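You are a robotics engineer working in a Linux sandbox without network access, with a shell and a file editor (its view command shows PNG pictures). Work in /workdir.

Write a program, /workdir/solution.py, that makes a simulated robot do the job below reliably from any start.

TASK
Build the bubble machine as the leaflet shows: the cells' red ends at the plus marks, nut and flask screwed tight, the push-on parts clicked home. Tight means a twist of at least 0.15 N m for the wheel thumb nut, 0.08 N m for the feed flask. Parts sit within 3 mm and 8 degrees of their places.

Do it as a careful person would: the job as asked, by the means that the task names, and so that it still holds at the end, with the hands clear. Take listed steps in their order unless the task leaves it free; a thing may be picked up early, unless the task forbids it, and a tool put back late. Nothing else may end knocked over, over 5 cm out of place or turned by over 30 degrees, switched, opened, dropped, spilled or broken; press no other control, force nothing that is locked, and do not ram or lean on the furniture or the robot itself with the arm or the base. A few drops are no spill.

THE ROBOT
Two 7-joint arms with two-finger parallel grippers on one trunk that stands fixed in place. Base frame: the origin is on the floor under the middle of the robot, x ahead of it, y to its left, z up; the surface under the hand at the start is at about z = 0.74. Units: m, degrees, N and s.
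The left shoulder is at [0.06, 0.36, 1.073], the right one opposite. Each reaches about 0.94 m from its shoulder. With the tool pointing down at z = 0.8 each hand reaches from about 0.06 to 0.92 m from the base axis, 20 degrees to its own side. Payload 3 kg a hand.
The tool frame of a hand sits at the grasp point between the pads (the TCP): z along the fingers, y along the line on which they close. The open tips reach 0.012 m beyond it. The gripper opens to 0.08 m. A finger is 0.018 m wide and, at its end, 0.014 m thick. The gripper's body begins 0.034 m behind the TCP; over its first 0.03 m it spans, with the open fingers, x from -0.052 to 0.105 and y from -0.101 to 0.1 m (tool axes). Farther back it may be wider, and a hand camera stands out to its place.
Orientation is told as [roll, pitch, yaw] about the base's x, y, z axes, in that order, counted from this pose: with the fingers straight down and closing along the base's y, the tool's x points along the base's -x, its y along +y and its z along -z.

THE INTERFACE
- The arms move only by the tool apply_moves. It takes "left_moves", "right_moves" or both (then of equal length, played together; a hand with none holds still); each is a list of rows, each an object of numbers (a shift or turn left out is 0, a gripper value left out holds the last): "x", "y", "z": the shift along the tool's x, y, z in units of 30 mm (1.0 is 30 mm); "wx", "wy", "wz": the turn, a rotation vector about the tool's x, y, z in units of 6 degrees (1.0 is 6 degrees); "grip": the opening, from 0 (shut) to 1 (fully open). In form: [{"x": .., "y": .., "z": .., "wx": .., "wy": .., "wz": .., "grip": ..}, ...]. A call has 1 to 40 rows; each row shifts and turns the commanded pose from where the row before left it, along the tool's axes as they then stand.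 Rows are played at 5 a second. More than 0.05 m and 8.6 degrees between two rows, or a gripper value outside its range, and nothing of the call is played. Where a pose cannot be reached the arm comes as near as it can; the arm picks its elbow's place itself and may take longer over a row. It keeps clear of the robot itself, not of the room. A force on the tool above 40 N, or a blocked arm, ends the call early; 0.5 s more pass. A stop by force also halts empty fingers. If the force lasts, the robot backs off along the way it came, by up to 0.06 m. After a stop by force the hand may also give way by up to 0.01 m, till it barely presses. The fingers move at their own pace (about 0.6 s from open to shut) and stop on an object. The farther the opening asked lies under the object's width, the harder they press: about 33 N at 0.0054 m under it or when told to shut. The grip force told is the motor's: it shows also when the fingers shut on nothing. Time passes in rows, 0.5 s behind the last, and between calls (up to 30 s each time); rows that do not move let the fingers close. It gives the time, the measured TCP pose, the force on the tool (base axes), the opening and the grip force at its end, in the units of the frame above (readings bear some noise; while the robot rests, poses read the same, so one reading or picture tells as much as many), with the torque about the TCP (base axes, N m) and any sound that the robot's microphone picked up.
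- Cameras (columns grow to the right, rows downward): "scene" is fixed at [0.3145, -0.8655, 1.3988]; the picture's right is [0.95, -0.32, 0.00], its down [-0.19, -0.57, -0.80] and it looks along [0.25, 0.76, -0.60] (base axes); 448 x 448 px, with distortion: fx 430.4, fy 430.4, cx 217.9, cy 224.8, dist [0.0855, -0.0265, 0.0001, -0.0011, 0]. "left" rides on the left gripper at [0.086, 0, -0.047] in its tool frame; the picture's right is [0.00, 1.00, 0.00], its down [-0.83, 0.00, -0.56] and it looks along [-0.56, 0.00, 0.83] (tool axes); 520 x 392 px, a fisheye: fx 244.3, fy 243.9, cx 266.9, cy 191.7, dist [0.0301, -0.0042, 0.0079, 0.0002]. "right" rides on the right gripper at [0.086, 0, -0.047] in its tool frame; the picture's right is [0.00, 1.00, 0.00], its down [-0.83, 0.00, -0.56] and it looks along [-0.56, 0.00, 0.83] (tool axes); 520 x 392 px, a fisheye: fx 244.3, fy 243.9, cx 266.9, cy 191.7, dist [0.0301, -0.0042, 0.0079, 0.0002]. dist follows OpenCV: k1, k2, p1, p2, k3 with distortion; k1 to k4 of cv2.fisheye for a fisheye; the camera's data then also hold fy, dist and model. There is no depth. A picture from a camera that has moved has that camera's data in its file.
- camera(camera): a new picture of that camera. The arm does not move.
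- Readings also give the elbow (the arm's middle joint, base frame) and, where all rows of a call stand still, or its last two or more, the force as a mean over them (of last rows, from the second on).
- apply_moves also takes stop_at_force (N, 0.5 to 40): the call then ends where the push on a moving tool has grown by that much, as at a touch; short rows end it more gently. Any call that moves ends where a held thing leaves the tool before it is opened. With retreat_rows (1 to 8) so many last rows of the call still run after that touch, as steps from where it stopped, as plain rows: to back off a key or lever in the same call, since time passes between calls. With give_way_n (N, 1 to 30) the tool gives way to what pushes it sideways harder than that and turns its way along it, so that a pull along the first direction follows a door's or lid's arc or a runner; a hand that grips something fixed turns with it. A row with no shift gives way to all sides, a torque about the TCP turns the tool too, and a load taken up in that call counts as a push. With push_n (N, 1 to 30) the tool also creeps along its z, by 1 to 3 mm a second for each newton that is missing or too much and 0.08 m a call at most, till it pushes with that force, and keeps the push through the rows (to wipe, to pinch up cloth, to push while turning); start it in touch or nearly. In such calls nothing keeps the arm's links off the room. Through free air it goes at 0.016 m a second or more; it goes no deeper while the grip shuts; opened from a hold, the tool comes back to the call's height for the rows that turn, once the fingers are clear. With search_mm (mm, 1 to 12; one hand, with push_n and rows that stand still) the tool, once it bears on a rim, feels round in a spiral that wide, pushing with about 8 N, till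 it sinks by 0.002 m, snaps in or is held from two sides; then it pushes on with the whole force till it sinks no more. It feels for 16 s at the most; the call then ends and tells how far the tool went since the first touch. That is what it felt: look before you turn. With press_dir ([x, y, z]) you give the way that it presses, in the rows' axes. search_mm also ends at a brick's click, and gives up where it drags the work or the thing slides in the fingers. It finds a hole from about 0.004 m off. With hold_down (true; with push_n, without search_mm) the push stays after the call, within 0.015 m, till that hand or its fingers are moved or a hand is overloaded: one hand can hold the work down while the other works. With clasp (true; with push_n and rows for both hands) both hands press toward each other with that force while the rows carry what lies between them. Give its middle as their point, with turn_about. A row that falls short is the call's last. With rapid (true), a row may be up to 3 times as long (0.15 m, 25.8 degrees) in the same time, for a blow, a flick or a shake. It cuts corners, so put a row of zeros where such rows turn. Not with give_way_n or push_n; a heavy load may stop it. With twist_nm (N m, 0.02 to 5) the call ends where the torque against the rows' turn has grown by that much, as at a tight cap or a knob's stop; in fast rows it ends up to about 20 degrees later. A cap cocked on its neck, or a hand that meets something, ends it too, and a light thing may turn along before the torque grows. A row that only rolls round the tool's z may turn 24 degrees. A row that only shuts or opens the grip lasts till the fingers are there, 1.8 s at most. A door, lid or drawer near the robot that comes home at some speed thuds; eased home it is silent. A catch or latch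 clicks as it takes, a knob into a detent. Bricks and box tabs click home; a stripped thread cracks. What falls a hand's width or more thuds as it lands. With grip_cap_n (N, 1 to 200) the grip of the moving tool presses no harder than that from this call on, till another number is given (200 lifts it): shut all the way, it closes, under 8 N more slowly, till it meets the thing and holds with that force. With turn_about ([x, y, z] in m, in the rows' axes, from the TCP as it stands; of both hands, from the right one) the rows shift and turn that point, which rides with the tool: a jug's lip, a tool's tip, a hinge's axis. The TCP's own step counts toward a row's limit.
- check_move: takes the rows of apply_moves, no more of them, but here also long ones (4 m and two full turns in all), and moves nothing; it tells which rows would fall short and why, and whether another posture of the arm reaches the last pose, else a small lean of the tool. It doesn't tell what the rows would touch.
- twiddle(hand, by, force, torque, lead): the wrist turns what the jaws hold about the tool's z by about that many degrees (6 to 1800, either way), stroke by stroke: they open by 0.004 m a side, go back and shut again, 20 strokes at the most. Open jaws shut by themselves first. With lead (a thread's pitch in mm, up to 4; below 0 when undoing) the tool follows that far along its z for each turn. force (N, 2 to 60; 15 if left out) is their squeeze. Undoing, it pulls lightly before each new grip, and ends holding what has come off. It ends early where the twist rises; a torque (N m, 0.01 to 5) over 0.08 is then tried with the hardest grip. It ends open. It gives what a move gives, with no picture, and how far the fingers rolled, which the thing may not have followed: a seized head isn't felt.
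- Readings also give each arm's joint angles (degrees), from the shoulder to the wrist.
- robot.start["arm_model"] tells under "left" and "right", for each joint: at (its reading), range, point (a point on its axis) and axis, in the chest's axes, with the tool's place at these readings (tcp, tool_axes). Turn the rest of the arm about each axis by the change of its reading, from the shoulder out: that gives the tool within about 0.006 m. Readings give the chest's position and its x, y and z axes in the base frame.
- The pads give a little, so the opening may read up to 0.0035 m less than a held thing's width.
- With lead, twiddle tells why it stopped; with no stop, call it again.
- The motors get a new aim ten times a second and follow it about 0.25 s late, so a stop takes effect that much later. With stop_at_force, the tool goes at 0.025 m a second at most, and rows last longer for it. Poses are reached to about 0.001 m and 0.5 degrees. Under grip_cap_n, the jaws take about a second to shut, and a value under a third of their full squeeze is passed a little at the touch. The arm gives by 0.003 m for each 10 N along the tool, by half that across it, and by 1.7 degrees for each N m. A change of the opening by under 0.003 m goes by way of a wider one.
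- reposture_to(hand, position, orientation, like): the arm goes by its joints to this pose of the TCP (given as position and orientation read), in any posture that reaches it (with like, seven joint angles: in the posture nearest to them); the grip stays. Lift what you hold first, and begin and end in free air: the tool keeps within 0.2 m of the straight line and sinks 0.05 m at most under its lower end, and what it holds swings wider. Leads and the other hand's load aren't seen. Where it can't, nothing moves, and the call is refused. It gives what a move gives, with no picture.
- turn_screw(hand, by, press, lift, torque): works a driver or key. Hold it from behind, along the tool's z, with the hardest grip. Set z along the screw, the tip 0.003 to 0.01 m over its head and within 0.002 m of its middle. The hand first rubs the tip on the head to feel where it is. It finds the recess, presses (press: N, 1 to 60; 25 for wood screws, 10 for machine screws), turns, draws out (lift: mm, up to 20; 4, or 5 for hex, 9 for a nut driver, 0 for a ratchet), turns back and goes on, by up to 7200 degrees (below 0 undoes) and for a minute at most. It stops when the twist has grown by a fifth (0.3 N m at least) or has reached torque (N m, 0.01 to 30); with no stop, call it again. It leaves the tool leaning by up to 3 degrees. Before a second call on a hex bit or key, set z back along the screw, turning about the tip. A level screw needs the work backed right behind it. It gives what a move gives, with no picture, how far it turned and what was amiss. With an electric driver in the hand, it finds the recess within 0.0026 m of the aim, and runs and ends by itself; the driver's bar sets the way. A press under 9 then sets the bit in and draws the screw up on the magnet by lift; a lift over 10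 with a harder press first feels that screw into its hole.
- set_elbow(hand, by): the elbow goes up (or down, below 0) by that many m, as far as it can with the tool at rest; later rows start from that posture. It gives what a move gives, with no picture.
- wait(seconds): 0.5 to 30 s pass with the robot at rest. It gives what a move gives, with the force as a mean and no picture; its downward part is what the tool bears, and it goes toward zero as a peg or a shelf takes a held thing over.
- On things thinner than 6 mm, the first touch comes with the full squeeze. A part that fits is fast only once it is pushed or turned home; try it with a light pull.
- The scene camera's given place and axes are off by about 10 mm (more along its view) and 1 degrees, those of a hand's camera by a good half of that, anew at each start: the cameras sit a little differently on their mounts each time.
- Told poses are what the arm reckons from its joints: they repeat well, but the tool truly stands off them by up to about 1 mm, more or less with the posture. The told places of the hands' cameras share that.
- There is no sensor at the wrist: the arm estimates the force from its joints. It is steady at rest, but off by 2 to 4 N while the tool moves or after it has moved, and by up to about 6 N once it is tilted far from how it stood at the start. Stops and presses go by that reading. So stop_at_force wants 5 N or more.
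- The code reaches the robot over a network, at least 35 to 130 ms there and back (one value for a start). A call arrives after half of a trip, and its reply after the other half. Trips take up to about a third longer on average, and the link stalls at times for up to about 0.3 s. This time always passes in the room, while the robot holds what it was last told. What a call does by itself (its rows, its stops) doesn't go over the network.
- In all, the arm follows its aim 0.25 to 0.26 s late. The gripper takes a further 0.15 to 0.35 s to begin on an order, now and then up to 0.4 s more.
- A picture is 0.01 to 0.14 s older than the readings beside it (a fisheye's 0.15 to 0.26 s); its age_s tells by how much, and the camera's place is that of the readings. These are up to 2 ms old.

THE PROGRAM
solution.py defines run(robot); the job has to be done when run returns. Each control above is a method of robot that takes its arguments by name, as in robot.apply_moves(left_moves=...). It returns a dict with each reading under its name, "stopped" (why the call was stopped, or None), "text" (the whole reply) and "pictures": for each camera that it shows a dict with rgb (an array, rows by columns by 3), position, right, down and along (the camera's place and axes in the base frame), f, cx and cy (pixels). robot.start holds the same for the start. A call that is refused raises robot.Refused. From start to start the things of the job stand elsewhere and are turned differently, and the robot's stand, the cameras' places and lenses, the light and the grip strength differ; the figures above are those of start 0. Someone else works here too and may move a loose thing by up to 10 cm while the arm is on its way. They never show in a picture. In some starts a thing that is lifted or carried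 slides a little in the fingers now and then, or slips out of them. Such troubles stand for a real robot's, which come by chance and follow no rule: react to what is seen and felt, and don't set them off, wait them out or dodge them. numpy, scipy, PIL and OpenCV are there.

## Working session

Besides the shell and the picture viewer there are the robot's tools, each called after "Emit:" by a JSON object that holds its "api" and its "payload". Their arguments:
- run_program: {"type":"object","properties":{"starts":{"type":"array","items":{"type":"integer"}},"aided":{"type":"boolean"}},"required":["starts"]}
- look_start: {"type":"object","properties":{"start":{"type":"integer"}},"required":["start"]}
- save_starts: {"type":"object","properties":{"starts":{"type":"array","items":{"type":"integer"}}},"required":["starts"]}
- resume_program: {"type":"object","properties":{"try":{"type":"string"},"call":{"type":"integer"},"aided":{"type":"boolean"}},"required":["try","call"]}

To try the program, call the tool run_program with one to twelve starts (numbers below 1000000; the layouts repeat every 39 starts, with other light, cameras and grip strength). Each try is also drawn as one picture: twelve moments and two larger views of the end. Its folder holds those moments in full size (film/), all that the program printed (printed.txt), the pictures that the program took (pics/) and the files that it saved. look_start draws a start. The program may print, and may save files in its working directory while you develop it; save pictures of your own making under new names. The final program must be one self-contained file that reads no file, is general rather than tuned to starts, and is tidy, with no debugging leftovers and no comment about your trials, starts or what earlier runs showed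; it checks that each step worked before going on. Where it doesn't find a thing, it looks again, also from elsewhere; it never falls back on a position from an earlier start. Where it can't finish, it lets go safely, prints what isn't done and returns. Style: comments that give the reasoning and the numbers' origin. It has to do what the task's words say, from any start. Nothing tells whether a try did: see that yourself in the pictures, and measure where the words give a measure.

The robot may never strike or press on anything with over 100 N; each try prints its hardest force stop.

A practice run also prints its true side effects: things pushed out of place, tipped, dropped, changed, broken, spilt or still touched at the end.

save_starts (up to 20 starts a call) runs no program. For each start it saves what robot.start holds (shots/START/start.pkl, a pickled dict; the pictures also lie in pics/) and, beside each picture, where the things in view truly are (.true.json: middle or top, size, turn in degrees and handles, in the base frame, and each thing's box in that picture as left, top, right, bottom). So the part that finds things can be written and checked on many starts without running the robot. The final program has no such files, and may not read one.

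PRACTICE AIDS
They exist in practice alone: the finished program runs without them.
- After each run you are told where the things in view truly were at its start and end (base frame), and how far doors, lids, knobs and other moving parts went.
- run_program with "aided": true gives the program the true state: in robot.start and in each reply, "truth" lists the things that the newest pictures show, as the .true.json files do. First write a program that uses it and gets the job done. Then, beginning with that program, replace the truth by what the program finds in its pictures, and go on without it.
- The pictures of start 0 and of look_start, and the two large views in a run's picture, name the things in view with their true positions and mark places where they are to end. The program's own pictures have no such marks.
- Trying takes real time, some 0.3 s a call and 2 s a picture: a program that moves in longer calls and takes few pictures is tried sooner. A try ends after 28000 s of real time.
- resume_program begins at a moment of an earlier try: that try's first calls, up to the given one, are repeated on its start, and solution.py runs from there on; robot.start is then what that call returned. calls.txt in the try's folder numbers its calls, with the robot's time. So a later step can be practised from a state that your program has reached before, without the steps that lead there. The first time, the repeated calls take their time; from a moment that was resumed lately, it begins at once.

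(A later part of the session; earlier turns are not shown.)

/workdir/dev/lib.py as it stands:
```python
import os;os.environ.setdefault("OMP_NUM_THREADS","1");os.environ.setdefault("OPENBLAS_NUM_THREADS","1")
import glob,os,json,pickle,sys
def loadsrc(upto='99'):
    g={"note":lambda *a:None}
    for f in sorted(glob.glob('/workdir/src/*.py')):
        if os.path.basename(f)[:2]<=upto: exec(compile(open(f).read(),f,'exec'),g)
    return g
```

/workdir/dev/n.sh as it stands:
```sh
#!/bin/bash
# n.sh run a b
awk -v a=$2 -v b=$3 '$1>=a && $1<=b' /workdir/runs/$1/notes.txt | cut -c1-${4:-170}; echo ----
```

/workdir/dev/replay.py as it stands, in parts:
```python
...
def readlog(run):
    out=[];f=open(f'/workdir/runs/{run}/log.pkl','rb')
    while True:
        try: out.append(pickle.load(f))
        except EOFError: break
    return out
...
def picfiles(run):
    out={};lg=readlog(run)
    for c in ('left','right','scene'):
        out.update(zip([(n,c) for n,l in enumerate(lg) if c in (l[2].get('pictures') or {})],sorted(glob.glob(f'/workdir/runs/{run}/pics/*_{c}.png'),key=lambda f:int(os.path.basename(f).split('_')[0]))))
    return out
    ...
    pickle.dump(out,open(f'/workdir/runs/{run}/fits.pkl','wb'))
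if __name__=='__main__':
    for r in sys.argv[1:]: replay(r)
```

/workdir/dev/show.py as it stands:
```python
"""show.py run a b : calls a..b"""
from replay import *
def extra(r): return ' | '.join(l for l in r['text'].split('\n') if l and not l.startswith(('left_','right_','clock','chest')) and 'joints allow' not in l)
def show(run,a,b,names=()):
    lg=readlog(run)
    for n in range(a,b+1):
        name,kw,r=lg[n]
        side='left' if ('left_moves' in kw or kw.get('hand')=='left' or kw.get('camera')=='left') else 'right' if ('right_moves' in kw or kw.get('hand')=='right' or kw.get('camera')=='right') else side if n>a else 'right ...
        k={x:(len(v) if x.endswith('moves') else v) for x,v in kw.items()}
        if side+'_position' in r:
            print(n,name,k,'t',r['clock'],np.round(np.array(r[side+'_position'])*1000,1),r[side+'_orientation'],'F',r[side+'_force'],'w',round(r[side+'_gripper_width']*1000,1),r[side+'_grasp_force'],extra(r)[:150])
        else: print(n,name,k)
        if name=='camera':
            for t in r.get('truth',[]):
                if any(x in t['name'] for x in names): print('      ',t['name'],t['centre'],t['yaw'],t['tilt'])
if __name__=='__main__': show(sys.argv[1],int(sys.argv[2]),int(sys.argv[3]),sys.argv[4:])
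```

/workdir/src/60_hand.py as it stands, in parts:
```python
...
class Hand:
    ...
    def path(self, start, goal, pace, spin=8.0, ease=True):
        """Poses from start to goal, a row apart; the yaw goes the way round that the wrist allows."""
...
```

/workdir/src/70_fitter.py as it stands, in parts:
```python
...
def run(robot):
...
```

```bash
cd /workdir/dev && cat mont.py | head -20; cat > pm.py <<'E'
"""pm.py run n n n ... [more: run:n] : montage of the pictures of camera calls"""
from replay import *
def get(run,n):
    P=picfiles(run);k=[k for k in P if k[0]==n];k=[x for x in k if x[1]!='scene'] or k
    im=cv2.imread(P[k[0]]);im=cv2.resize(im,(520,392));cv2.putText(im,f'{run[-7:]} {n}',(3,14),0,.5,(0,255,255),1);return im
if __name__=='__main__':
    ims=[];
    for a in sys.argv[1:]:
        if 'start' in a: run=a
        else: ims.append(get(run,int(a)))
    c=2 if len(ims)<5 else 3
    while len(ims)%c: ims.append(ims[0]*0)
    cv2.imwrite('/workdir/v/a.png',np.vstack([np.hstack(ims[i:i+c]) for i in range(0,len(ims),c)]))
E
python pm.py 010_start11 313 322 337 344 010_start9 315 323
```

```text
import sys,cv2,numpy as np
def mont(files,out,cols=3,scale=1.0,crop=None,rot=False,labels=True):
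    ims=[]
    for f in files:
        im=cv2.imread(f) if isinstance(f,str) else f
        if crop: im=im[crop[1]:crop[3],crop[0]:crop[2]]
        if rot: im=im[::-1,::-1].copy()
        im=cv2.resize(im,None,fx=scale,fy=scale,interpolation=cv2.INTER_CUBIC)
        if labels and isinstance(f,str): cv2.putText(im,'/'.join(f.split('/')[-3:]),(3,12),0,0.4,(0,255,255),1)
        ims.append(im)
    h=max(i.shape[0] for i in ims);w=max(i.shape[1] for i in ims)
    rows=(len(ims)+cols-1)//cols
    M=np.zeros((rows*h,cols*w,3),np.uint8)
    for k,i in enumerate(ims):
        M[k//cols*h:k//cols*h+i.shape[0],k%cols*w:k%cols*w+i.shape[1]]=i
    cv2.imwrite(out,M)
if __name__=='__main__':
    mont(sys.argv[4:],sys.argv[1],int(sys.argv[2]),float(sys.argv[3]))
```

View /workdir/v/a.png

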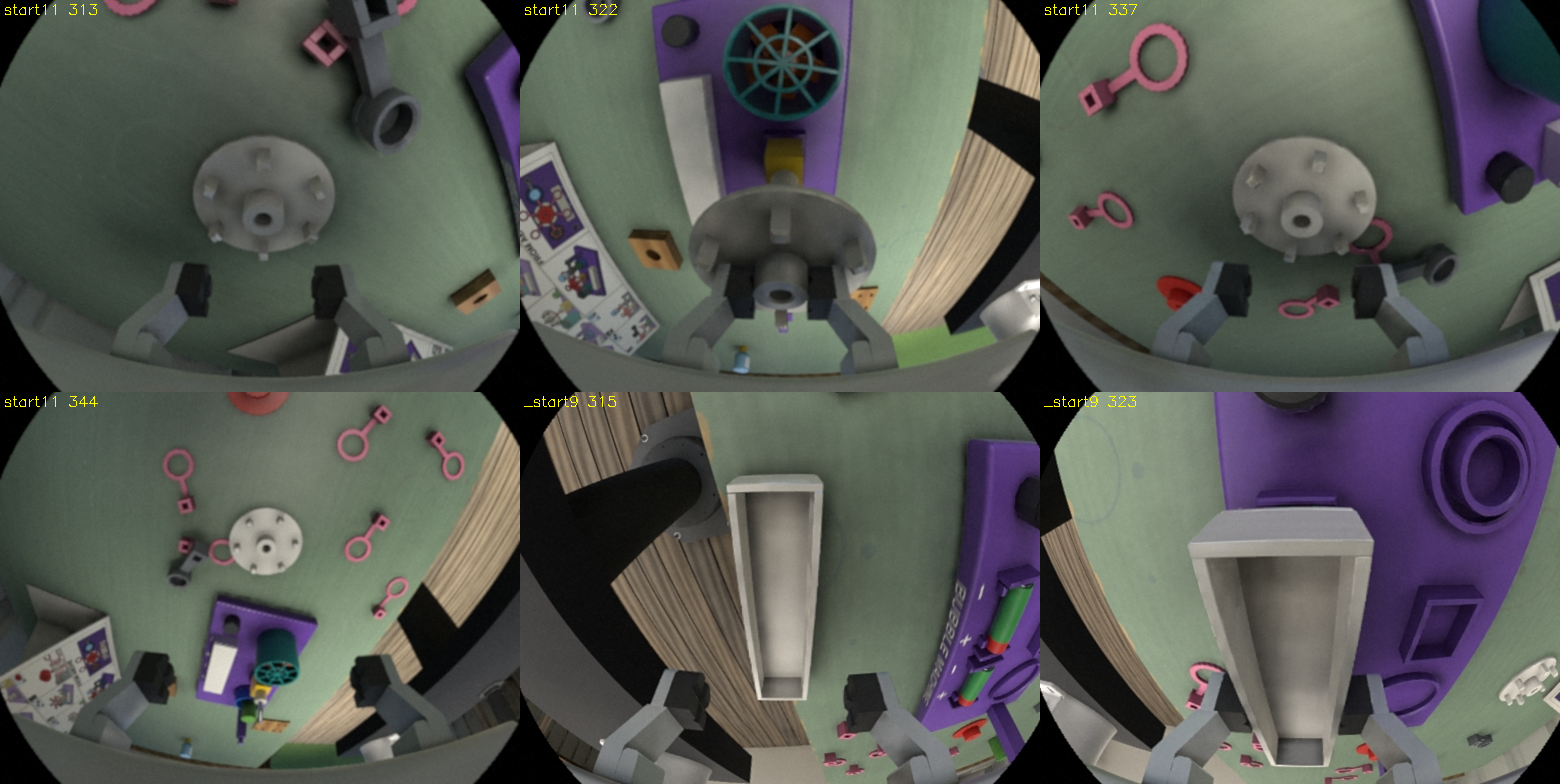

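```bash
cd /workdir && cat src/40_view.py src/45_fit.py src/30_paints.py
```

```text
# ---------------------------------------------------------------- pictures

TABLE_Z = 0.74
CAMERA_MOUNT = frame((0.086, 0, -0.047), turn("z", 90) @ turn("x", -34.24))      # as told, in the tool's frame


class Lens:
    """The fisheye of a hand camera (OpenCV's model) and the way it sits on the tool."""

    def __init__(self, picture):
        self.focal = np.array([picture["f"], picture["fy"]], float)
        self.centre = np.array([picture["cx"], picture["cy"]], float)
        self.angles = np.linspace(0, 1.6, 3201)
        self.radii = self.angles * np.polyval([*np.array(picture["dist"])[3::-1], 1.0], self.angles ** 2)
        self.error = np.eye(4)          # the true camera in the told camera's frame

    def project(self, local):
        off_axis = np.hypot(local[..., 0], local[..., 1]) + 1e-12
        radius = np.interp(np.arctan2(off_axis, local[..., 2]), self.angles, self.radii)
        return self.centre + self.focal * local[..., :2] * (radius / off_axis)[..., None]

    def rays(self, pixels):
        flat = (pixels - self.centre) / self.focal
        radius = np.linalg.norm(flat, axis=-1, keepdims=True) + 1e-12
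        angle = np.interp(radius, self.radii, self.angles)
        return np.concatenate([flat / radius * np.sin(angle), np.cos(angle)], axis=-1)


class View:
    """One picture of a hand camera, with the tool's pose and the gripper's opening at that time."""

    def __init__(self, picture, lens, tool, opening):
        self.lens, self.tool, self.opening = lens, tool, opening
        self.rgb = np.asarray(picture["rgb"], np.float32)
        self.told = tool @ CAMERA_MOUNT
        self.gripper = (gripper_shape(round(opening / MM)), tool)

    @property
    def pose(self):
        return self.told @ self.lens.error

    @property
    def eye(self):
        return self.pose[:3, 3]

    def project(self, points):
        return self.lens.project(carry(inverse(self.pose), points))

    def rays(self, pixels):
        return self.lens.rays(pixels) @ self.pose[:3, :3].T

    def shows(self, pixels, margin=4):
        """Whether pixels lie in the picture and inside the lens's circle (1.12 rad off the axis)."""
        size = np.array(self.rgb.shape[1::-1])
        return (((pixels > margin) & (pixels < size - 1 - margin)).all(axis=-1)
                & (np.linalg.norm((pixels - self.lens.centre) / self.lens.focal, axis=-1) < 1.12))

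    def sample(self, pixels, image=None):
        grid = np.asarray(pixels, np.float32).reshape(len(pixels), -1, 2)
        values = cv2.remap(self.rgb if image is None else image, grid, None, cv2.INTER_CUBIC,
                           borderMode=cv2.BORDER_REPLICATE)
        return values.reshape(np.shape(pixels)[:-1] + (-1,))

    def tones(self):
        """Log colours over those of the table top nearby, which takes out exposure, colour cast and uneven light."""
        logs = np.log(cv2.GaussianBlur(self.rgb, (0, 0), 0.7) + 6)
        red, blue = logs[..., 0] - logs[..., 1], logs[..., 2] - logs[..., 1]
        # The table is the commonest pale green.
        counts, *bounds = np.histogram2d(red.ravel(), blue.ravel(), 35, [[-0.35, 0], [-0.42, -0.07]])
        peak = np.unravel_index(cv2.GaussianBlur(counts, (0, 0), 1.5).argmax(), counts.shape)
        weight = np.exp(-((red - bounds[0][peak[0]]) ** 2 + (blue - bounds[1][peak[1]]) ** 2) / (2 * 0.04 ** 2))
        sums = np.dstack([logs * weight[..., None], weight]).astype(np.float32)
        small = cv2.GaussianBlur(cv2.resize(sums, None, fx=0.25, fy=0.25, interpolation=cv2.INTER_AREA), (0, 0), 5)
        sums = cv2.resize(small, sums.shape[1::-1]) + 0.05 * sums.mean(axis=(0, 1))
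        return logs - sums[..., :3] / sums[..., 3:]


def likeness(tones, paint):
    """How much tones look like a paint, from 0 to 1.

    Blur mixes a paint with the table and gloss whitens it, so its hue may be paler than the given one. Its
    brightness has wide limits, since it changes with the way a face is turned.
    """
    *colour, darker, lighter = PAINTS[paint]
    hue, level = np.array(colour, np.float32) - np.float32(np.mean(colour)), np.mean(colour)
    brightness = tones.mean(axis=-1)
    hues, strength = tones - brightness[..., None], float(np.linalg.norm(hue))
    share = np.clip(hues @ hue / max(strength ** 2, 1e-9), 0.7, 1.3)
    slack = 0.07 if paint == "steel" else 0.035 + 0.11 * strength           # steel takes on the hue of the room
    miss = ((hues - share[..., None] * hue) ** 2).sum(axis=-1) / slack ** 2
    miss += ((brightness - np.clip(brightness, level - darker, level + lighter)) / 0.15) ** 2
    return (1 - likeness(tones, "table") if paint == "steel" else 1) / (1 + miss ** 2)


def cast_scene(bodies, eye, rays):
    """What rays meet among (shape, pose) bodies on the table: distance, body, colour and the face's normal."""
    with np.errstate(divide="ignore"):
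        depth = np.where(rays[:, 2] < 0, (TABLE_Z - 3 * MM - eye[2]) / rays[:, 2], np.inf)
    owner, colour, normal = np.full(len(rays), -1), np.zeros((len(rays), 3)), np.tile(UP, (len(rays), 1))
    for index, (shape, pose) in enumerate(bodies):
        to = carry(pose, shape.middle) - eye
        reach = to @ to - shape.radius ** 2
        which = np.flatnonzero(rays @ to >= math.sqrt(reach)) if reach > 0 else np.arange(len(rays))
        if len(which):
            t, piece, n = shape.cast(carry(inverse(pose), eye), rays[which] @ pose[:3, :3])
            nearer = t < depth[which]
            which = which[nearer]
            depth[which], owner[which], normal[which] = t[nearer], index, n[nearer] @ pose[:3, :3].T
            colour[which] = np.array([PAINTS[p][:3] for p in shape.paints])[piece[nearer]]
    return depth, owner, colour, normal


def hue_first(log_colour):
    """Log colours with the brightness cut to a quarter, since shade changes it far more than the hue."""
    return log_colour - 0.75 * log_colour.mean(axis=-1, keepdims=True)


class Edges:
    """The visible edges of one body in one view, and where the picture shows them."""

    def __init__(self, view, shape, pose, others=(), only=None):
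        """With only, a test of points in the shape's frame, the shape is a piece of the gripper itself."""
        eye = view.eye
        points, ways = shape.edges(carry(inverse(pose), eye))
        if only:
            points, ways = points[only(points)], ways[only(points)]
        world = carry(pose, points)
        pixels = view.project(world)
        along = view.project(world + MM * ways @ pose[:3, :3].T) - pixels
        bodies = [(shape, pose), *([] if only else [view.gripper]), *others]
        distance = np.linalg.norm(world - eye, axis=1)
        seen = np.flatnonzero(view.shows(pixels) & (np.linalg.norm(along, axis=1) > 0.15))
        seen = seen[cast_scene(bodies, eye, unit(world[seen] - eye))[0] > distance[seen] - 0.3 * MM]
        across = unit(along[seen]) @ np.array([[0.0, 1.0], [-1.0, 0.0]])
        sides = [cast_scene(bodies, eye, view.rays(pixels[seen] + s * across)) for s in (-0.8, 0.8)]
        (depth_a, owner_a, colour_a, normal_a), (depth_b, owner_b, colour_b, normal_b) = sides
        # Light comes mostly from above: upright faces are darker, and so is what lies deeper behind an edge.
        shade = 0.45 * (abs(normal_b[:, 2]) - abs(normal_a[:, 2]))
        self.plain = (colour_a == colour_b).all(axis=1)
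        behind = np.clip((np.minimum(depth_a, 9) - np.minimum(depth_b, 9)) / (3 * MM), -1, 1)
        shade += np.where(self.plain & (abs(behind) == 1), 0.25 * behind, 0)
        expected = hue_first(colour_b - colour_a + shade[:, None])
        keep = (np.linalg.norm(expected, axis=1) > 0.06) & (owner_a != 1) & (owner_b != 1)
        self.view, self.points, self.pixels = view, points[seen][keep], pixels[seen][keep]
        self.index = seen[keep]
        self.across, self.expected, self.plain = across[keep], expected[keep], self.plain[keep]
        self.found, self.trust = self.pixels, np.zeros(len(self.pixels))

    def search(self, pose, reach):
        """Looks across each edge, up to reach pixels from where the pose puts it, for the expected step."""
        if not len(self.points):
            return
        pixels = self.view.project(carry(pose, self.points))
        steps = np.arange(-reach - 2, reach + 2.01, 0.5)
        line = pixels[:, None] + steps[:, None] * self.across[:, None]
        along = self.across[:, None, ::-1] * (0.8, -0.8)
        profile = np.maximum(self.view.sample(np.stack([line - along, line, line + along], axis=2)).mean(axis=2), 0)
        slope = np.linalg.norm(profile[:, 2:] - profile[:, :-2], axis=2)[:, 2:-2]
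        logs = hue_first(np.log(profile + 10))
        agree = np.einsum("nsc,nc->ns", logs[:, 6:] - logs[:, :-6], self.expected)
        agree = np.where(self.plain[:, None], abs(agree), agree)       # which face is the lighter depends on the lamps
        agree = np.clip(1.6 * agree / (self.expected ** 2).sum(axis=1, keepdims=True), 0, 1)[:, 1:-1]
        left, middle, right = slope[:, :-2], slope[:, 1:-1], slope[:, 2:]
        steps = steps[4:-4]
        merit = (agree ** 2 * np.sqrt(middle) * ((middle >= left) & (middle > right))
                 * np.exp(-0.5 * (steps / reach) ** 2))
        best = np.arange(len(merit)), merit.argmax(axis=1)
        bend = np.minimum(left[best] - 2 * middle[best] + right[best], -1e-6)
        offset = steps[best[1]] + np.clip(0.25 * (left[best] - right[best]) / bend, -0.25, 0.25)
        self.found = pixels + offset[:, None] * self.across
        self.trust = (agree[best] * np.clip(middle[best] / 12, 0, 1) * (merit[best] > 0)
                      * np.where(self.plain, 0.3 * (reach < 3), 1.0))

    def misses(self, pose, camera=None):
        """How many pixels each edge lies from the step found for it."""
        to_camera = inverse(self.view.pose if camera is None else camera) @ pose
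        return ((self.view.lens.project(carry(to_camera, self.points)) - self.found) * self.across).sum(axis=1)
# ---------------------------------------------------------------- finding and measuring

FLAT = (0, 1, 5)            # the freedoms of a thing that lies on the table: x, y and yaw
ALL_SIX = (0, 1, 2, 3, 4, 5)


class Patch:
    """A level square of the scene as one view shows it, on a grid that all views share."""

    def __init__(self, view, middle, cells, step, hiding=()):
        line = np.arange(-cells, cells + 1) * step
        self.points = middle + np.stack([*np.meshgrid(line, line, indexing="ij"), np.zeros((len(line),) * 2)], axis=-1)
        self.eye, self.rays = view.eye, unit(self.points - view.eye)
        pixels = view.project(self.points)
        self.tones = view.sample(pixels, view.tones)
        self.depth, owner, *_ = (values.reshape(pixels.shape[:2] + values.shape[1:]) for values in
                                 cast_scene([view.gripper, *hiding], self.eye, self.rays.reshape(-1, 3)))
        self.depth[owner < 0] = np.inf
        self.seen = view.shows(pixels) & (owner != 0)
        self.table = likeness(self.tones, "table")


def match(views, shape, poses, span, hiding=()):
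    """Slides each of some poses over the table by up to span and returns the best (score, pose).

    The score is the share of the outline's inside that has the shape's paints, less what shows bare table there and
    what spills over into a rim around it: near 1 for a true find, under a half for a false one.
    """
    step = max(1.2 * MM, shape.radius / 28)
    middle = np.mean([carry(pose, shape.middle) for pose in poses], axis=0)
    height = max(np.ptp(carry(pose, shape.crease_points)[:, 2]) for pose in poses)
    slide, paints = math.ceil(span / step), sorted(set(shape.paints) - {"mirror"})
    codes = np.array([paints.index(paint) if paint in paints else -1 for paint in shape.paints] + [-1])
    gains = np.zeros((len(poses), 2 * slide + 1, 2 * slide + 1))
    areas, whole = np.zeros_like(gains), np.zeros(len(poses))
    for view in views:
        slant = min(2.0, np.linalg.norm((middle - view.eye)[:2]) / abs(view.eye[2] - middle[2]))
        patch = Patch(view, middle, math.ceil((shape.radius + 0.6 * height * slant) / step) + 4 + slide, step, hiding)
        inner = (slice(slide, -slide or None),) * 2
        likes = [likeness(patch.tones, paint) for paint in paints]
        own = np.max(likes, axis=0)
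        layers = np.dstack([*(0.7 * like + 0.3 * own - patch.table for like in likes), -own, np.ones_like(own)])
        layers = (layers * patch.seen[..., None]).astype(np.float32)
        rays = patch.rays[inner]
        for i, pose in enumerate(poses):
            depth, piece, _ = shape.cast(carry(inverse(pose), patch.eye), rays.reshape(-1, 3) @ pose[:3, :3])
            code = codes[piece].reshape(rays.shape[:2])
            away = cv2.distanceTransform((piece < 0).reshape(code.shape).astype(np.uint8), cv2.DIST_L2, 3)
            whole[i] = max(whole[i], (code >= 0).sum())
            code[depth.reshape(code.shape) > patch.depth[inner] + MM] = -1
            masks = [*(code == k for k in range(len(paints))), (away > 1.5) & (away < 4), code >= 0]
            sums = [cv2.matchTemplate(layers[..., k], mask.astype(np.float32), cv2.TM_CCORR)
                    for k, mask in enumerate(masks)]
            gains[i] += sum(sums[:-1])
            areas[i] += sums[-1]
    # Less than half an outline seen, in all the views together, is too little to go by.
    scores = gains / np.maximum(areas, 0.5 * whole[:, None, None] + 1)
    i, x, y = np.unravel_index(scores.argmax(), scores.shape)
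    return float(scores[i, x, y]), shifted(poses[i], np.array([x - slide, y - slide, 0]) * step)


def slopes(function, count, step=1e-6):
    """The derivatives of a function of so many numbers at zero, as columns, and its value there."""
    value = function(np.zeros(count))
    return np.column_stack([(function(step * way) - value) / step for way in np.eye(count)]), value


def robust_step(jacobian, misses, trust, reach, stiffness, offset):
    """The least-squares step that ignores stray edges; stiffness and offset describe what was known before."""
    step = np.zeros(jacobian.shape[1])
    for scale in (1, 1, 0.7, 0.7, 0.5, 0.5):
        weight = trust / (1 + ((misses + jacobian @ step) / max(0.6, scale * reach / 2)) ** 2) ** 2
        normal = jacobian.T @ (jacobian * weight[:, None]) + np.diag(stiffness ** 2)
        step = -np.linalg.solve(normal, jacobian.T @ (weight * misses) + stiffness ** 2 * offset)
    return step


def fit(views, shape, pose, free=FLAT, others=(), reaches=(5, 3, 2, 2), axes=None, doubt=(0.02, 0.3)):
    """Moves a pose till the shape's edges lie on those in the views. Returns it and the share of edges that agree.

    It shifts along and turns about the chosen ones of the given axes (else the room's), through the shape's middle.
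    doubt is how far the first pose may be off, in m and rad.
    """
    pivot = frame(carry(pose, shape.middle), axes)
    local, free, total = inverse(pivot) @ pose, list(free), np.zeros(len(free))
    stiffness = np.broadcast_to(1 / np.array(doubt, float).reshape(2, -1), (2, 3)).ravel()[free]

    def moved(step):
        six = np.zeros(6)
        six[free] = total + step
        return pivot @ nudge(six) @ local

    for turn_number, reach in enumerate(reaches):
        pose = moved(0)
        if turn_number % 2 == 0:
            edges = [Edges(view, shape, pose, others) for view in views]
        for edge in edges:
            edge.search(pose, reach)
        # The errors of neighbouring edges go together: at best they count as ten readings of half a pixel.
        trust = np.concatenate([edge.trust for edge in edges])
        trust *= 40 / max(40, trust.sum())
        jacobian, misses = slopes(lambda step: np.concatenate([edge.misses(moved(step)) for edge in edges]), len(free))
        total += robust_step(jacobian, misses, trust, reach, stiffness, total)
    pose = moved(0)
    return pose, agreement(edges, pose)


def agreement(edges, pose, plain=False):
    """The share of the edges between two colours, or of all, that were found within a pixel of where they belong."""
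    hits = np.concatenate([((abs(e.misses(pose)) < 1) & (e.trust > 0.15))[~e.plain | plain] for e in edges])
    return float(hits.sum() / max(len(hits), 20))


def agreement_at(views, shape, pose, others=()):
    """The share of all the edges that the views show where a pose puts them."""
    edges = [Edges(view, shape, pose, others) for view in views]
    for edge in edges:
        edge.search(pose, 2)
    return agreement(edges, pose, plain=True)
# Colours as the logarithm of red, green and blue over those of the table top, read off the parts' upper faces; then
# by how much a face may be darker and lighter than that.
PAINTS = {
    "table": (0.0, 0.0, 0.0, 1.0, 0.6),
    "black": (-0.53, -0.64, -0.5, 1.0, 0.25),
    "blue": (-0.98, -0.47, 0.22, 1.2, 0.35),
    "green": (-0.45, 0.1, -0.31, 0.65, 0.35),
    "grey": (-0.08, -0.18, -0.01, 0.9, 0.35),
    "label": (0.52, 0.44, 0.64, 0.6, 0.35),
    "mirror": (-0.42, -0.44, -0.42, 0.5, 0.2),        # bright metal that shows the table
    "olive": (-0.15, 0.14, -0.41, 0.95, 0.3),
    "orange": (0.43, -0.31, -0.87, 0.8, 0.4),
    "pink": (0.46, -0.12, 0.19, 0.95, 0.3),
    "purple": (-0.02, -0.48, 0.35, 0.8, 0.3),
    "red": (0.45, -0.8, -0.79, 0.85, 0.45),
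    "sky": (0.32, 0.41, 0.73, 0.5, 0.3),
    "steel": (0.14, 0.04, 0.2, 0.6, 0.8),
    "teal": (-1.0, -0.15, -0.03, 1.2, 0.35),
    "white": (0.62, 0.48, 0.59, 0.65, 0.45),
    "wood": (0.3, -0.08, -0.32, 1.0, 0.35),
    "yellow": (0.58, 0.28, -0.9, 0.75, 0.4),
}
```

```bash
cd /workdir && cat src/20_shapes.py && sed -n 1,77p src/10_geometry.py | grep -E "^def |^[A-Z_]+ =|\"\"\""
```

```text
# ---------------------------------------------------------------- shapes

def block(paint, x, y, z, yaw=0.0, roll=0.0):
    """A box, given by its (low, high) spans in mm; it rolls about its own middle and yaws about the origin."""
    spans = np.array([x, y, z], float) * MM
    return dict(paint=paint, half=(spans[:, 1] - spans[:, 0]) / 2,
                middle=turn("z", yaw) @ spans.mean(axis=1), axes=turn("z", yaw) @ turn("x", roll))


def lathe(paint, outline, x=0.0, y=0.0):
    """A turned piece: a closed outline of (radius, height) in mm about an upright axis through x, y."""
    return dict(paint=paint, outline=np.array(outline, float) * MM, axis=np.array([x, y, 0.0]) * MM)


def rod(paint, radius, low, high, x=0.0, y=0.0):
    return lathe(paint, [(0, low), (radius, low), (radius, high), (0, high)], x, y)


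def tube(paint, bore, radius, low, high, x=0.0, y=0.0):
    return lathe(paint, [(bore, low), (radius, low), (radius, high), (bore, high)], x, y)


def square_tube(paint, inner, outer, low, high, x=0.0, y=0.0):
    """Four walls; inner and outer are the half widths along x and y."""
    z = (low, high)
    return ([block(paint, sorted((x + s * inner[0], x + s * outer[0])), (y - outer[1], y + outer[1]), z)
             for s in (-1, 1)]
            + [block(paint, (x - inner[0], x + inner[0]), sorted((y + s * inner[1], y + s * outer[1])), z)
               for s in (-1, 1)])


class Shape:
    """A rigid thing made of boxes and turned pieces: it can be hit by rays and lists its edges."""

    EDGE_STEP = 1.5 * MM        # about 3 px in a close look, so that neighbouring samples are independent

    def __init__(self, *pieces):
        self.boxes = [p for p in pieces if "half" in p]
        self.lathes = [p for p in pieces if "outline" in p]
        # A band is one side of an outline, swept about its axis: x, y, r0, z0, r1, z1.
        bands, self.band_paints = [], []
        for piece in self.lathes:
            for a, b in zip(piece["outline"], np.roll(piece["outline"], -1, axis=0)):
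                if a[0] > 0 or b[0] > 0:
                    bands.append([*piece["axis"][:2], *a, *b])
                    self.band_paints.append(piece["paint"])
        self.bands = np.array(bands).reshape(-1, 6)
        self.paints = [p["paint"] for p in self.boxes] + self.band_paints
        self.crease_points, self.crease_ways = self._creases()
        self.low, self.high = self.crease_points.min(axis=0), self.crease_points.max(axis=0)
        self.middle = (self.low + self.high) / 2
        self.radius = float(np.linalg.norm(self.crease_points - self.middle, axis=1).max()) + MM

    def _spread(self, length):
        count = max(2, int(length / self.EDGE_STEP + 0.37))
        return (np.arange(count) + 0.5) / count

    def _creases(self):
        points, ways = [], []
        for box in self.boxes:
            for i in range(3):
                along = 2 * self._spread(2 * box["half"][i]) - 1
                for signs in itertools.product((-1, 1), repeat=2):
                    local = np.tile(np.insert(np.array(signs, float), i, 0), (len(along), 1))
                    local[:, i] = along
                    points.append(box["middle"] + (local * box["half"]) @ box["axes"].T)
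                    ways.append(np.tile(box["axes"][:, i], (len(along), 1)))
        for piece in self.lathes:
            for radius, z in piece["outline"]:
                if radius > 0:
                    a = 2 * np.pi * self._spread(2 * np.pi * radius)
                    points.append(piece["axis"] + np.c_[radius * np.cos(a), radius * np.sin(a), np.full(len(a), z)])
                    ways.append(np.c_[-np.sin(a), np.cos(a), np.zeros(len(a))])
        return np.concatenate(points), np.concatenate(ways)

    def skin(self):
        """Points all over the surface, close enough that no finger fits between them."""
        step = max(5 * MM, self.radius / 22)

        def line(low, high):
            return np.linspace(low, high, math.ceil(abs(high - low) / step) + 1)

        points = []
        for box in self.boxes:
            grid = np.stack(np.meshgrid(*(line(-half, half) for half in box["half"])), axis=-1).reshape(-1, 3)
            points.append(box["middle"] + grid[(abs(grid) == box["half"]).any(axis=1)] @ box["axes"].T)
        for x, y, r0, z0, r1, z1 in self.bands:
            for share in line(0, math.hypot(r1 - r0, z1 - z0))[:-1] / math.hypot(r1 - r0, z1 - z0):
                radius = r0 + share * (r1 - r0)
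                a = np.linspace(0, 2 * np.pi, 4 * math.ceil(radius / (2.5 * MM)) + 2)[:-1]
                points.append(np.c_[x + radius * np.cos(a), y + radius * np.sin(a), np.full(len(a), z0 + share * (z1 - z0))])
        return np.concatenate(points)

    def edges(self, eye):
        """Points and directions of all creases, and of the round sides' outlines as seen from the eye."""
        points, ways = [self.crease_points], [self.crease_ways]
        for x, y, r0, z0, r1, z1 in self.bands:
            if abs(z1 - z0) < MM:
                continue
            away = math.hypot(eye[0] - x, eye[1] - y)
            radius_at_eye = r0 + (r1 - r0) * (eye[2] - z0) / (z1 - z0)
            if away <= abs(radius_at_eye):
                continue
            share = self._spread(abs(z1 - z0))[:, None]
            for side in (-1, 1):
                a = math.atan2(eye[1] - y, eye[0] - x) + side * math.acos(radius_at_eye / away)
                start = np.array([x + r0 * math.cos(a), y + r0 * math.sin(a), z0])
                end = np.array([x + r1 * math.cos(a), y + r1 * math.sin(a), z1])
                points.append(start + share * (end - start))
                ways.append(np.tile(unit(end - start), (len(share), 1)))
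        return np.concatenate(points), np.concatenate(ways)

    def cast(self, eye, rays):
        """For unit rays from the eye: the distance to the first hit, the piece hit and its normal."""
        depth, piece, normal = np.full(len(rays), np.inf), np.full(len(rays), -1), np.zeros((len(rays), 3))

        def aimed_at(middle, radius):
            to = middle - eye
            return np.flatnonzero(rays @ to >= math.sqrt(to @ to - radius ** 2) if to @ to > radius ** 2
                                  else np.ones(len(rays), bool))

        def keep(which, t, index, normals):
            nearer = (t > 0) & (t < depth[which])
            depth[which[nearer]], piece[which[nearer]], normal[which[nearer]] = t[nearer], index, normals[nearer]

        with np.errstate(divide="ignore", invalid="ignore"):
            for index, box in enumerate(self.boxes):
                which = aimed_at(box["middle"], np.linalg.norm(box["half"]))
                if len(which):
                    start, way = (eye - box["middle"]) @ box["axes"], rays[which] @ box["axes"]
                    a, b = (-box["half"] - start) / way, (box["half"] - start) / way
                    enter, leave = np.minimum(a, b), np.maximum(a, b).min(axis=1)
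                    keep(which, np.where(enter.max(axis=1) < leave, enter.max(axis=1), -1), index,
                         box["axes"].T[enter.argmax(axis=1)])
            for index, (x, y, r0, z0, r1, z1) in enumerate(self.bands, len(self.boxes)):
                which = aimed_at(np.array([x, y, (z0 + z1) / 2]), math.hypot(max(r0, r1), (z1 - z0) / 2))
                if not len(which):
                    continue
                start, way = eye - (x, y, z0), rays[which]
                if z0 == z1:
                    t = -start[2] / way[:, 2]
                    r = np.hypot(start[0] + t * way[:, 0], start[1] + t * way[:, 1])
                    keep(which, np.where((r - r0) * (r - r1) <= 0, t, -1), index, np.tile(UP, (len(which), 1)))
                    continue
                slope = (r1 - r0) / (z1 - z0)
                r = r0 + slope * start[2]
                a = way[:, 0] ** 2 + way[:, 1] ** 2 - (slope * way[:, 2]) ** 2
                b = way[:, :2] @ start[:2] - r * slope * way[:, 2]
                root = np.sqrt(b * b - a * (start[:2] @ start[:2] - r * r))
                for t in ((-b - root) / a, (-b + root) / a):
                    hit = start + t[:, None] * way
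                    keep(which, np.where(hit[:, 2] * (hit[:, 2] - (z1 - z0)) <= 0, t, -1), index,
                         unit(np.c_[unit(hit[:, :2]), np.full(len(t), -slope)]))
        return depth, piece, normal
MM = 0.001
UP = np.array([0.0, 0.0, 1.0])
HAND_DOWN = np.diag([-1.0, 1.0, -1.0])      # the tool's axes at roll = pitch = yaw = 0
def frame(at=(0, 0, 0), axes=None):
    """A pose as a 4 x 4 matrix."""
def turn(axis, degrees):
    """The rotation by so many degrees about "x", "y" or "z"."""
def upright(x, y, z, yaw=0.0):
def inverse(pose):
def carry(pose, points):
    """Points given in the frame of a pose, told in the frame outside it."""
def shifted(pose, by):
def raised(pose, height):
def nudge(step):
    """The pose for six numbers: a shift and a rotation vector."""
def twist_of(pose):
def gap(a, b):
    """How far two poses are apart: metres and degrees."""
def yaw_of(pose):
def lean_of(pose):
def wrap(degrees, period=360.0):
def unit(vectors):
```

```bash
cd /workdir && dev/n.sh 010_start20 654 724 150; cd dev; python show.py 010_start20 712 722 | cut -c1-260; python - <<'E'
from replay import *
L=readlog('010_start20')
for n in (712,715,716,717,718): print(n,L[n][2].get('left_joint angles'),L[n][2].get('left_elbow'))
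print([j['range'] for j in L[0][2]['arm_model']['left']['joints']] if 'joints' in L[0][2]['arm_model']['left'] else L[0][2]['arm_model']['left'])
E
```

```text
654 DROP wand [413.9 -157.9 862.0]
654 TROUBLE the bubble wand slipped out of the fingers
661   elbow right 0.14 0.07 0.22
663   search wand 0.85 [392.6 -170.8 830.9] 15.69
663 wand mount left 8.29 6.18 22 19 [412.4 -161.0 843.8] [413.7 -158.4 834.7] 15.69 0.02 14 0.00 0.00
666   elbow left 0.11 0.05 0.62
669   hover 0.94 [0.42 0.41 0.00] 0.18
672   grip 13.70 [31.0] [0.3 0.7 -0.6 -1.9 -2.6 2.4]
677   base 0.86 [-0.9 1.5 1.3 -0.2 -0.4 1.5]
677   hold 0.64 -0.13 -0.89 [-0.4 -0.1 0.1 0.4 -11.1 -5.8] 13.70
677   parent hub 0.59 0.59 [-0.1 -0.4 -0.0 0.0 0.0 105.6] -173.72
679     [-0.0 -0.4 8.7] [0.9 -1.2 -1.4] stopped in row 5 (left hand): the force on the tool changed by as much
680     [-0.4 0.1 -2.5] [-0.1 -4.1 6.7] the left tool went since the first touch: [-0.0004, 0.0011, -0.0003]
684   base 0.88 [1.2 0.2 -0.4 0.1 0.3 -0.1]
684   parent hub 0.70 0.77 [1.8 -0.4 -0.0 0.0 -0.0 -25.4] -175.17
684   seated wand 0.77 [-0.1 0.2 -1.2] 0.07
684 wand mount left 1.61 6.31 36 19 [257.7 -233.7 754.0] [476.2 -154.5 835.6] 0.00 0.01 14 0.00 0.00
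688   hover 0.93 [1.7 -1.0 0.0] 0.98
691   grip 13.70 [24.2] [-0.5 -0.1 -0.6 -1.7 -0.0 2.0]
696   base 0.89 [0.4 -1.3 -0.6 -0.0 0.2 0.1]
696   hold 0.87 0.22 -0.20 [-0.6 -0.1 0.0 0.1 -1.3 -4.9] 13.70
696   parent hub 0.57 0.64 [-0.1 -0.7 -0.0 -0.0 0.0 -0.5] -175.20
698     [0.69 -0.44 -0.74] [0.0 0.2 2.9] 
702   base 0.91 [-0.5 0.0 0.0 -0.0 -0.0 -0.7]
702   parent hub 0.64 0.73 [-0.4 0.6 0.0 0.0 -0.0 5.3] -174.90
702   seated wand 0.69 [0.2 -0.1 -1.4] 0.52
702 wand RELAY right 3.92 7.05 36 28 [448.3 -394.1 757.6] [495.0 -416.6 756.0] 6.76 0.00 14 0.00 0.00
707   hover 0.00 [2.6 12.8 0.0] 0.00
707 TROUBLE the bubble wand isn't where it was
715   search wand 0.86 [424.2 -382.3 753.4] 90.42
715 wand RELAY left 28.83 24.34 25.10 17.10 [403.9 -388.1 761.3] [486.5 75.4 795.2] 41.09 37.50 3.10 90.00 90.00
717   short 275.34 left hand out of reach, approached as far as the arm can: row 28 (row 28: the arm would meet the other arm; short by 0.011 m and 2.
718   short 276.08 left hand out of reach, approached as far as the arm can: row 2 (row 2: the arm would meet the other arm; short by 0.011 m and 2.0 
718 TROUBLE the left hand couldn't reach its goal
720 wand RELAY left 28.83 24.34 25.10 17.10 [403.9 -388.1 761.3] [486.5 75.4 795.2] 41.09 37.50 3.10 90.00 90.00
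721   short 276.08 left hand out of reach, approached as far as the arm can: row 2 (row 2: the arm would meet the other arm; short by 0.011 m and 2.0 
722   short 276.08 left hand out of reach, approached as far as the arm can: row 2 (row 2: the arm would meet the other arm; short by 0.011 m and 2.0 
722 TROUBLE the left hand couldn't reach its goal
724 wand RELAY left 28.83 24.34 25.10 17.10 [403.9 -388.1 761.3] [486.5 75.4 795.2] 41.09 37.50 3.10 90.00 90.00
----
712 camera {'camera': 'right'}
713 apply_moves {'right_moves': 20} t 1762.3 [ 396.3 -384.2  943. ] [-0.1, -0.3, -31.5] F [1.0, -0.4, 0.0] w 80.0 0.0 
714 wait {'seconds': 0.5} t 1763.5 [ 396.3 -384.2  942.9] [-0.1, -0.3, -31.5] F [0.2, -0.4, -0.8] w 80.0 0.0 
715 camera {'camera': 'right'}
716 apply_moves {'right_moves': 12} t 1773.5 [ 359.4 -559.9 1060. ] [-0.2, 0.2, -0.3] F [-1.3, 0.9, -0.9] w 80.0 0.1 
717 apply_moves {'left_moves': 31} t 1780.4 [ 372.6 -314.8 1060.5] [0.3, 38.0, -165.1] F [-1.2, 0.4, -2.8] w 24.7 0.0 left hand out of reach, approached as far as the arm can: row 28 (row 28: the arm would meet the other arm; short by 0.011 m and 2.0 degrees)
718 apply_moves {'left_moves': 6} t 1781.5 [ 372.4 -315.3 1061.4] [0.4, 38.0, -165.0] F [-0.8, 0.5, -2.5] w 24.7 0.0 left hand out of reach, approached as far as the arm can: row 2 (row 2: the arm would meet the other arm; short by 0.011 m and 2.0 degrees)
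719 wait {'seconds': 1.0} t 1783.1 [ 372.4 -315.3 1061.4] [0.5, 38.0, -165.0] F [-0.6, 0.4, -2.6] w 24.7 0.1 
720 apply_moves {'left_moves': 5} t 1783.9 [ 372.4 -315.3 1061.4] [0.5, 38.0, -165.0] F [-0.6, 0.4, -2.7] w 24.7 0.0 left hand out of reach, approached as far as the arm can: row 1 (row 1: the arm would meet the other arm; short by 0.007 m and 0.0 degrees)
721 apply_moves {'left_moves': 6} t 1787.9 [ 372.4 -315.3 1061.4] [0.5, 38.0, -165.0] F [-0.5, 0.3, -2.6] w 24.7 0.1 left hand out of reach, approached as far as the arm can: row 2 (row 2: the arm would meet the other arm; short by 0.011 m and 2.0 degrees)
722 apply_moves {'left_moves': 6} t 1789.0 [ 372.4 -315.3 1061.4] [0.5, 38.0, -165.0] F [-0.6, 0.3, -2.4] w 24.7 0.1 left hand out of reach, approached as far as the arm can: row 2 (row 2: the arm would meet the other arm; short by 0.011 m and 2.0 degrees)
712 None None
715 None None
716 [0.9, -38.6, -31.7, 151.2, -21.5, 64.5, -15.5] [-0.082, 0.4058, 1.3641]
717 [64.6, 37.4, 13.8, 71.3, -47.8, 77.7, -76.4] [0.152, 0.121, 1.2751]
718 [64.7, 37.4, 13.8, 71.2, -47.7, 77.8, -76.4] [0.152, 0.121, 1.2751]
{'at': [11.8, 11.57, 5.77, 105.06, -1.29, 63.41, 18.02], 'range': [[-164.0, 164.0], [-99.0, 99.0], [-164.0, 164.0], [6.0, 174.0], [-164.0, 164.0], [-33.0, 179.0], [-209.0, 119.0]], 'point': [[0.06, 0.36, 0.0], [0.06, 0.36, 0.0], [0.1221, 0.347, 0.3096], [0.1991, 0.3225, 0.2931], [0.5613, 0.2065, 0.1951], [0.5613, 0.2065, 0.1951], [0.645, 0.1793, 0.0882]], 'axis': [[0.0, 0.0, -1.0], [0.2044, 0.9789, 0.0], [-0.1964, 0.041, -0.9797], [0.2998, 0.9538, -0.0202], [-0.8505, 0.2768, 0.4473], [0.3095, 0.9509, 0.0], [-0.0003, 0.0001, 1.0]], 'slides': [False, False, False, False, False, False, False], 'tcp': [0.6451, 0.1793, -0.0118], 'tool_axes': [[-1.0, 0.0001, -0.0003], [0.0001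, 1.0, -0.0001], [0.0003, -0.0001, -1.0]]}
```

```bash
cd /workdir && dev/n.sh 010_start4 612 680 150; dev/n.sh 010_start4 1172 1205 150; grep twiddle runs/010_*/notes.txt | cut -c11-200 | sed 's/ | strokes//; s/the twist at the wrist rose to the torque asked for/TIGHT/; s/notes.txt//'
```

```text
612 DROP wand [536.1 69.3 891.1]
612 TROUBLE the bubble wand slipped out of the fingers
620   search wand 0.76 [522.9 59.1 829.2] 0.00
620 wand mount left 0.45 6.14 36 19 [375.3 -95.4 754.0] [568.1 20.3 835.8] 0.00 0.00 14 0.00 0.00
625   hover 0.92 [0.65 -0.64 0.00] 0.08
628   grip 13.80 [26.5] [0.1 -0.8 0.6 1.7 -0.0 -3.5]
633   base 0.89 [0.2 0.1 -0.7 0.2 0.2 0.7]
633   hold 0.79 1.38 1.98 [-0.1 0.1 0.5 0.2 34.5 2.0] 13.80
633   parent hub 0.64 0.68 [-0.0 -0.1 -0.0 -0.0 0.0 -2.6] -178.55
635     [0.52 -0.54 -0.72] [-0.3 -2.0 4.3] 
639   base 0.91 [0.2 0.1 -0.0 0.0 0.0 -2.4]
639   parent hub 0.68 0.78 [-0.1 0.8 0.0 -0.0 0.0 -12.2] -179.25
639   seated wand 0.68 [0.0 -0.0 -1.9] 0.80
639 wand RELAY right 2.02 13.58 36 28 [401.3 -299.7 754.0] [487.0 -298.3 754.0] 0.00 0.00 14 0.00 0.00
644   hover 0.93 [-0.20 0.52 0.00] 0.42
647   grip 13.80 [26.2] [0.2 0.3 -0.1 5.2 0.0 1.2]
651   hold 0.98 -0.27 -0.15 [-0.2 0.1 -0.0 0.3 -3.4 4.6] 13.80
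652   set down [0.12 0.56 -0.00]
654 wand RELAY right 1.79 13.48 36 28 [487.0 -298.3 754.0] [555.0 -281.6 754.0] 0.00 0.00 14 0.00 0.00
658   hover 0.91 [-1.7 2.0 0.0] 1.40
661   grip 13.80 [27.8] [-0.3 0.5 -0.2 5.2 1.7 1.7]
665   hold 0.96 -0.55 -0.51 [-0.9 0.0 0.0 0.2 -9.5 1.3] 13.80
666   set down [0.3 0.1 2.1]
668 wand RELAY right 1.78 13.48 36 28 [555.0 -281.6 754.0] [502.0 -313.3 754.0] 0.00 0.00 14 0.00 0.00
672   hover 0.93 [0.2 1.4 0.0] 0.13
675   grip 13.80 [25.8] [-0.4 -0.2 -0.3 -1.7 -0.0 4.1]
679   hold 0.98 -0.18 -0.38 [-0.4 0.0 -0.0 -0.4 -5.1 -1.0] 13.80
680   set down [0.89 0.13 -0.30]
----
1173   elbow left 0.18 0.08 0.87
1175   base 0.92 [1.0 0.8 0.4 -0.1 -0.0 -1.5]
1175   parent hub 0.48 0.48 [-1.2 -0.4 -0.0 0.0 0.0 67.9] -175.36
1176 wheel 4.64 hub 5.0
1181   turned  [-0.8 1.4 -1.1] 5.70
1185   elbow left 0.15 0.10 1.35
1187   base 0.91 [-0.4 -0.3 0.0 -0.1 0.1 -1.3]
1187   parent hub 0.50 0.53 [-0.7 -0.8 -0.0 -0.0 0.0 87.0] -175.01
1188 wheel 4.99 hub 5.0
1190   elbow left 0.11 0.09 0.22
1194   turned  [-1.4 0.8 -1.5] 5.50
1198   elbow left 0.16 0.08 0.22
1200   base 0.93 [0.0 0.2 0.1 0.1 -0.0 0.3]
1200   parent hub 0.50 0.52 [-0.4 -0.0 -0.0 0.0 0.0 69.2] -176.04
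1201 wheel 3.96 hub 4.0
----
tart1/:560   twiddle 2275.20 [-1.4 -0.1 4.5] [1.5 0.5 -2.6] 42.50 fingers rolled: 1090.0: 7 hub 2.0
tart1/:562   twiddle 2275.20 [-0.9 -0.3 4.1] [-0.6 2.2 -3.1] 42.50 fingers rolled: 900.0: 6 hub 1.0
tart1/:564   twiddle 2275.20 [-0.7 -0.6 3.6] [0.1 1.5 -1.0] 43.00 fingers rolled: 185.0: 4 | stopped: TIGHT hub 2.0
tart1/:602   twiddle 452.86 [0.07 -0.82 -0.53] [1.00 -0.30 1.20] 51.50 fingers rolled: 493.0: 5 | stopped: TIGHT hub 2.0
tart20/:792   twiddle 10271.98 [0.3 0.6 1.8] [-2.7 -0.5 -0.5] 41.90 fingers rolled: 1040.0: 7 hub -2.0
tart20/:794   twiddle 10271.98 [0.2 1.5 -0.2] [-2.4 -0.7 -0.2] 41.90 fingers rolled: 900.0: 6 hub -1.0
tart20/:796   twiddle 10271.98 [-0.0 1.6 0.3] [-1.10 -0.70 -0.80] 41.90 fingers rolled: 235.0: 4 | stopped: TIGHT hub 0.0
tart20/:809   twiddle 2082.83 [-1.1 -2.2 4.9] [-0.9 0.4 -1.5] 41.50 fingers rolled: 1040.0: 7 hub 1.0
tart20/:811   twiddle 2082.83 [-1.5 -1.3 2.2] [-0.80 0.00 -0.70] 41.50 fingers rolled: 900.0: 6 hub 1.0
tart20/:813   twiddle 2082.83 [-1.5 -1.9 1.9] [-1.3 -0.1 -0.9] 41.90 fingers rolled: 262.0: 4 | stopped: TIGHT hub 3.0
tart37/:1208   twiddle 3649.37 [-1.0 -0.8 9.5] [-3.4 1.4 1.5] 41.60 fingers rolled: 1100.0: 7 hub -2.0
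tart37/:1210   twiddle 3649.37 [-0.5 -2.1 9.5] [-3.6 2.1 2.8] 41.60 fingers rolled: 900.0: 6 hub -1.0
tart37/:1212   twiddle 3649.37 [-0.4 -1.8 9.4] [-2.9 0.1 2.1] 41.40 fingers rolled: 210.0: 5 | stopped: TIGHT hub 1.0
tart37/:1250   twiddle 424.14 [0.92 0.83 -0.67] [-3.3 -0.3 1.4] 51.20 fingers rolled: 524.0: 6 | stopped: TIGHT hub 1.0
tart4/:1225   twiddle 2064.00 [-1.1 0.8 1.9] [-1.7 1.2 -0.7] 41.90 fingers rolled: 1120.0: 7 hub 6.0
tart4/:1227   twiddle 2064.00 [-0.38 0.44 0.53] [-1.5 1.0 -1.0] 41.90 fingers rolled: 900.0: 6 hub 9.0
tart4/:1229   twiddle 2064.00 [0.32 -0.16 0.43] [-1.3 1.1 0.1] 42.10 fingers rolled: 135.0: 3 | stopped: TIGHT hub 10.0
tart4/:1285   twiddle 437.71 [0.7 -1.9 -1.4] [-1.4 0.1 -1.8] 51.20 fingers rolled: 492.0: 5 | stopped: TIGHT hub 10.0
tart9/:1013   twiddle 10808.56 [-0.7 -1.3 3.6] [-0.80 -0.30 0.40] 42.50 fingers rolled: 1050.0: 7 hub ?
tart9/:1015   twiddle 10808.56 [-0.5 -0.9 2.2] [-0.90 0.50 -0.60] 42.10 fingers rolled: 900.0: 6 hub ?
tart9/:1017   twiddle 10808.56 [-0.3 -1.4 1.8] [-1.9 -0.7 -0.5] 42.90 fingers rolled: 235.0: 4 | stopped: TIGHT hub ?
tart9/:1031   twiddle 2447.72 [1.2 -0.3 2.9] [-2.1 0.2 -0.6] 41.70 fingers rolled: 1050.0: 7 hub ?
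tart9/:1033   twiddle 2447.72 [0.80 0.12 0.10] [-1.9 -0.1 -0.6] 41.70 fingers rolled: 900.0: 6 hub ?
tart9/:1035   twiddle 2447.72 [1.3 -1.0 0.1] [-2.1 -0.7 0.1] 41.70 fingers rolled: 235.0: 4 | stopped: TIGHT hub ?
tart9/:1073   twiddle 436.07 [-0.59 -0.96 -1.17] [1.5 -1.5 -0.6] 51.50 fingers rolled: 482.0: 5 | stopped: TIGHT hub ?
```

```bash
cd /workdir/dev && python - <<'E'
from replay import *
import os,collections
for s in (1,20,9,26,4,11,25,37):
    run=f'010_start{s}';L=readlog(run);t=0;comp=0;big=0;pics=0
    for n,kw,r in L[1:]:
        if n=='camera': pics+=1
        if 'clock' not in r: continue
        dt=r['clock']-t;t=r['clock']
        if n=='apply_moves' and len(kw)==1 and not r['stopped']:
            c=dt-0.6-0.2*len(list(kw.values())[0]);comp+=max(c,0)
    fs=sorted(glob.glob(f'/workdir/runs/{run}/pics/*.png'),key=os.path.getmtime)
    print(run,'clock',t,'compute~',round(comp),'pics',pics,'real',round(os.path.getmtime(fs[-1])-os.path.getmtime(fs[0])))
E
ls /workdir/runs/010_start1; nproc; du -sh /workdir/runs; df -h /workdir | tail -1
```

```text
010_start1 clock 1647.7 compute~ 279 pics 112 real 0
010_start20 clock 2521.9 compute~ 367 pics 158 real 0
010_start9 clock 3240.4 compute~ 351 pics 196 real 0
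010_start26 clock 929.2 compute~ 212 pics 73 real 0
010_start4 clock 3644.5 compute~ 1125 pics 221 real 0
010_start11 clock 831.8 compute~ 123 pics 68 real 0
010_start25 clock 864.2 compute~ 161 pics 86 real 0
010_start37 clock 3441.9 compute~ 516 pics 195 real 0
calls.txt
film
film.png
log.pkl
notes.txt
pics
printed.txt
solution.py
2
642M	/workdir/runs
/dev/vda        252G  2.2G   79G   3% /
```

```bash
cd /workdir/dev && python pm.py 010_start4 617 620 639 010_start37 335 010_start20 379 010_start26 351 2>&1 | tail -1; python show.py 010_start37 333 345 cover | grep -E "camera|^  " | head -8; python show.py 010_start20 372 380 duct | grep -E "camera|^  "; python show.py 010_start26 345 352 dish | grep -E "camera|^  "; python show.py 010_start4 614 621 | grep -E "camera|^  "
```

```text
335 camera {'camera': 'right'}
       battery cover [0.544, -0.039, 0.75] -91.0 180
338 camera {'camera': 'right'}
       battery cover [0.544, -0.039, 0.75] -91.0 180
342 camera {'camera': 'right'}
       battery cover [0.544, -0.039, 0.75] -91.0 180
376 camera {'camera': 'right'}
379 camera {'camera': 'right'}
348 camera {'camera': 'right'}
       drip dish [0.738, -0.07, 0.773] -103.0 0
351 camera {'camera': 'right'}
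       drip dish [0.738, -0.07, 0.773] -103.0 0
617 camera {'camera': 'right'}
620 camera {'camera': 'right'}
```

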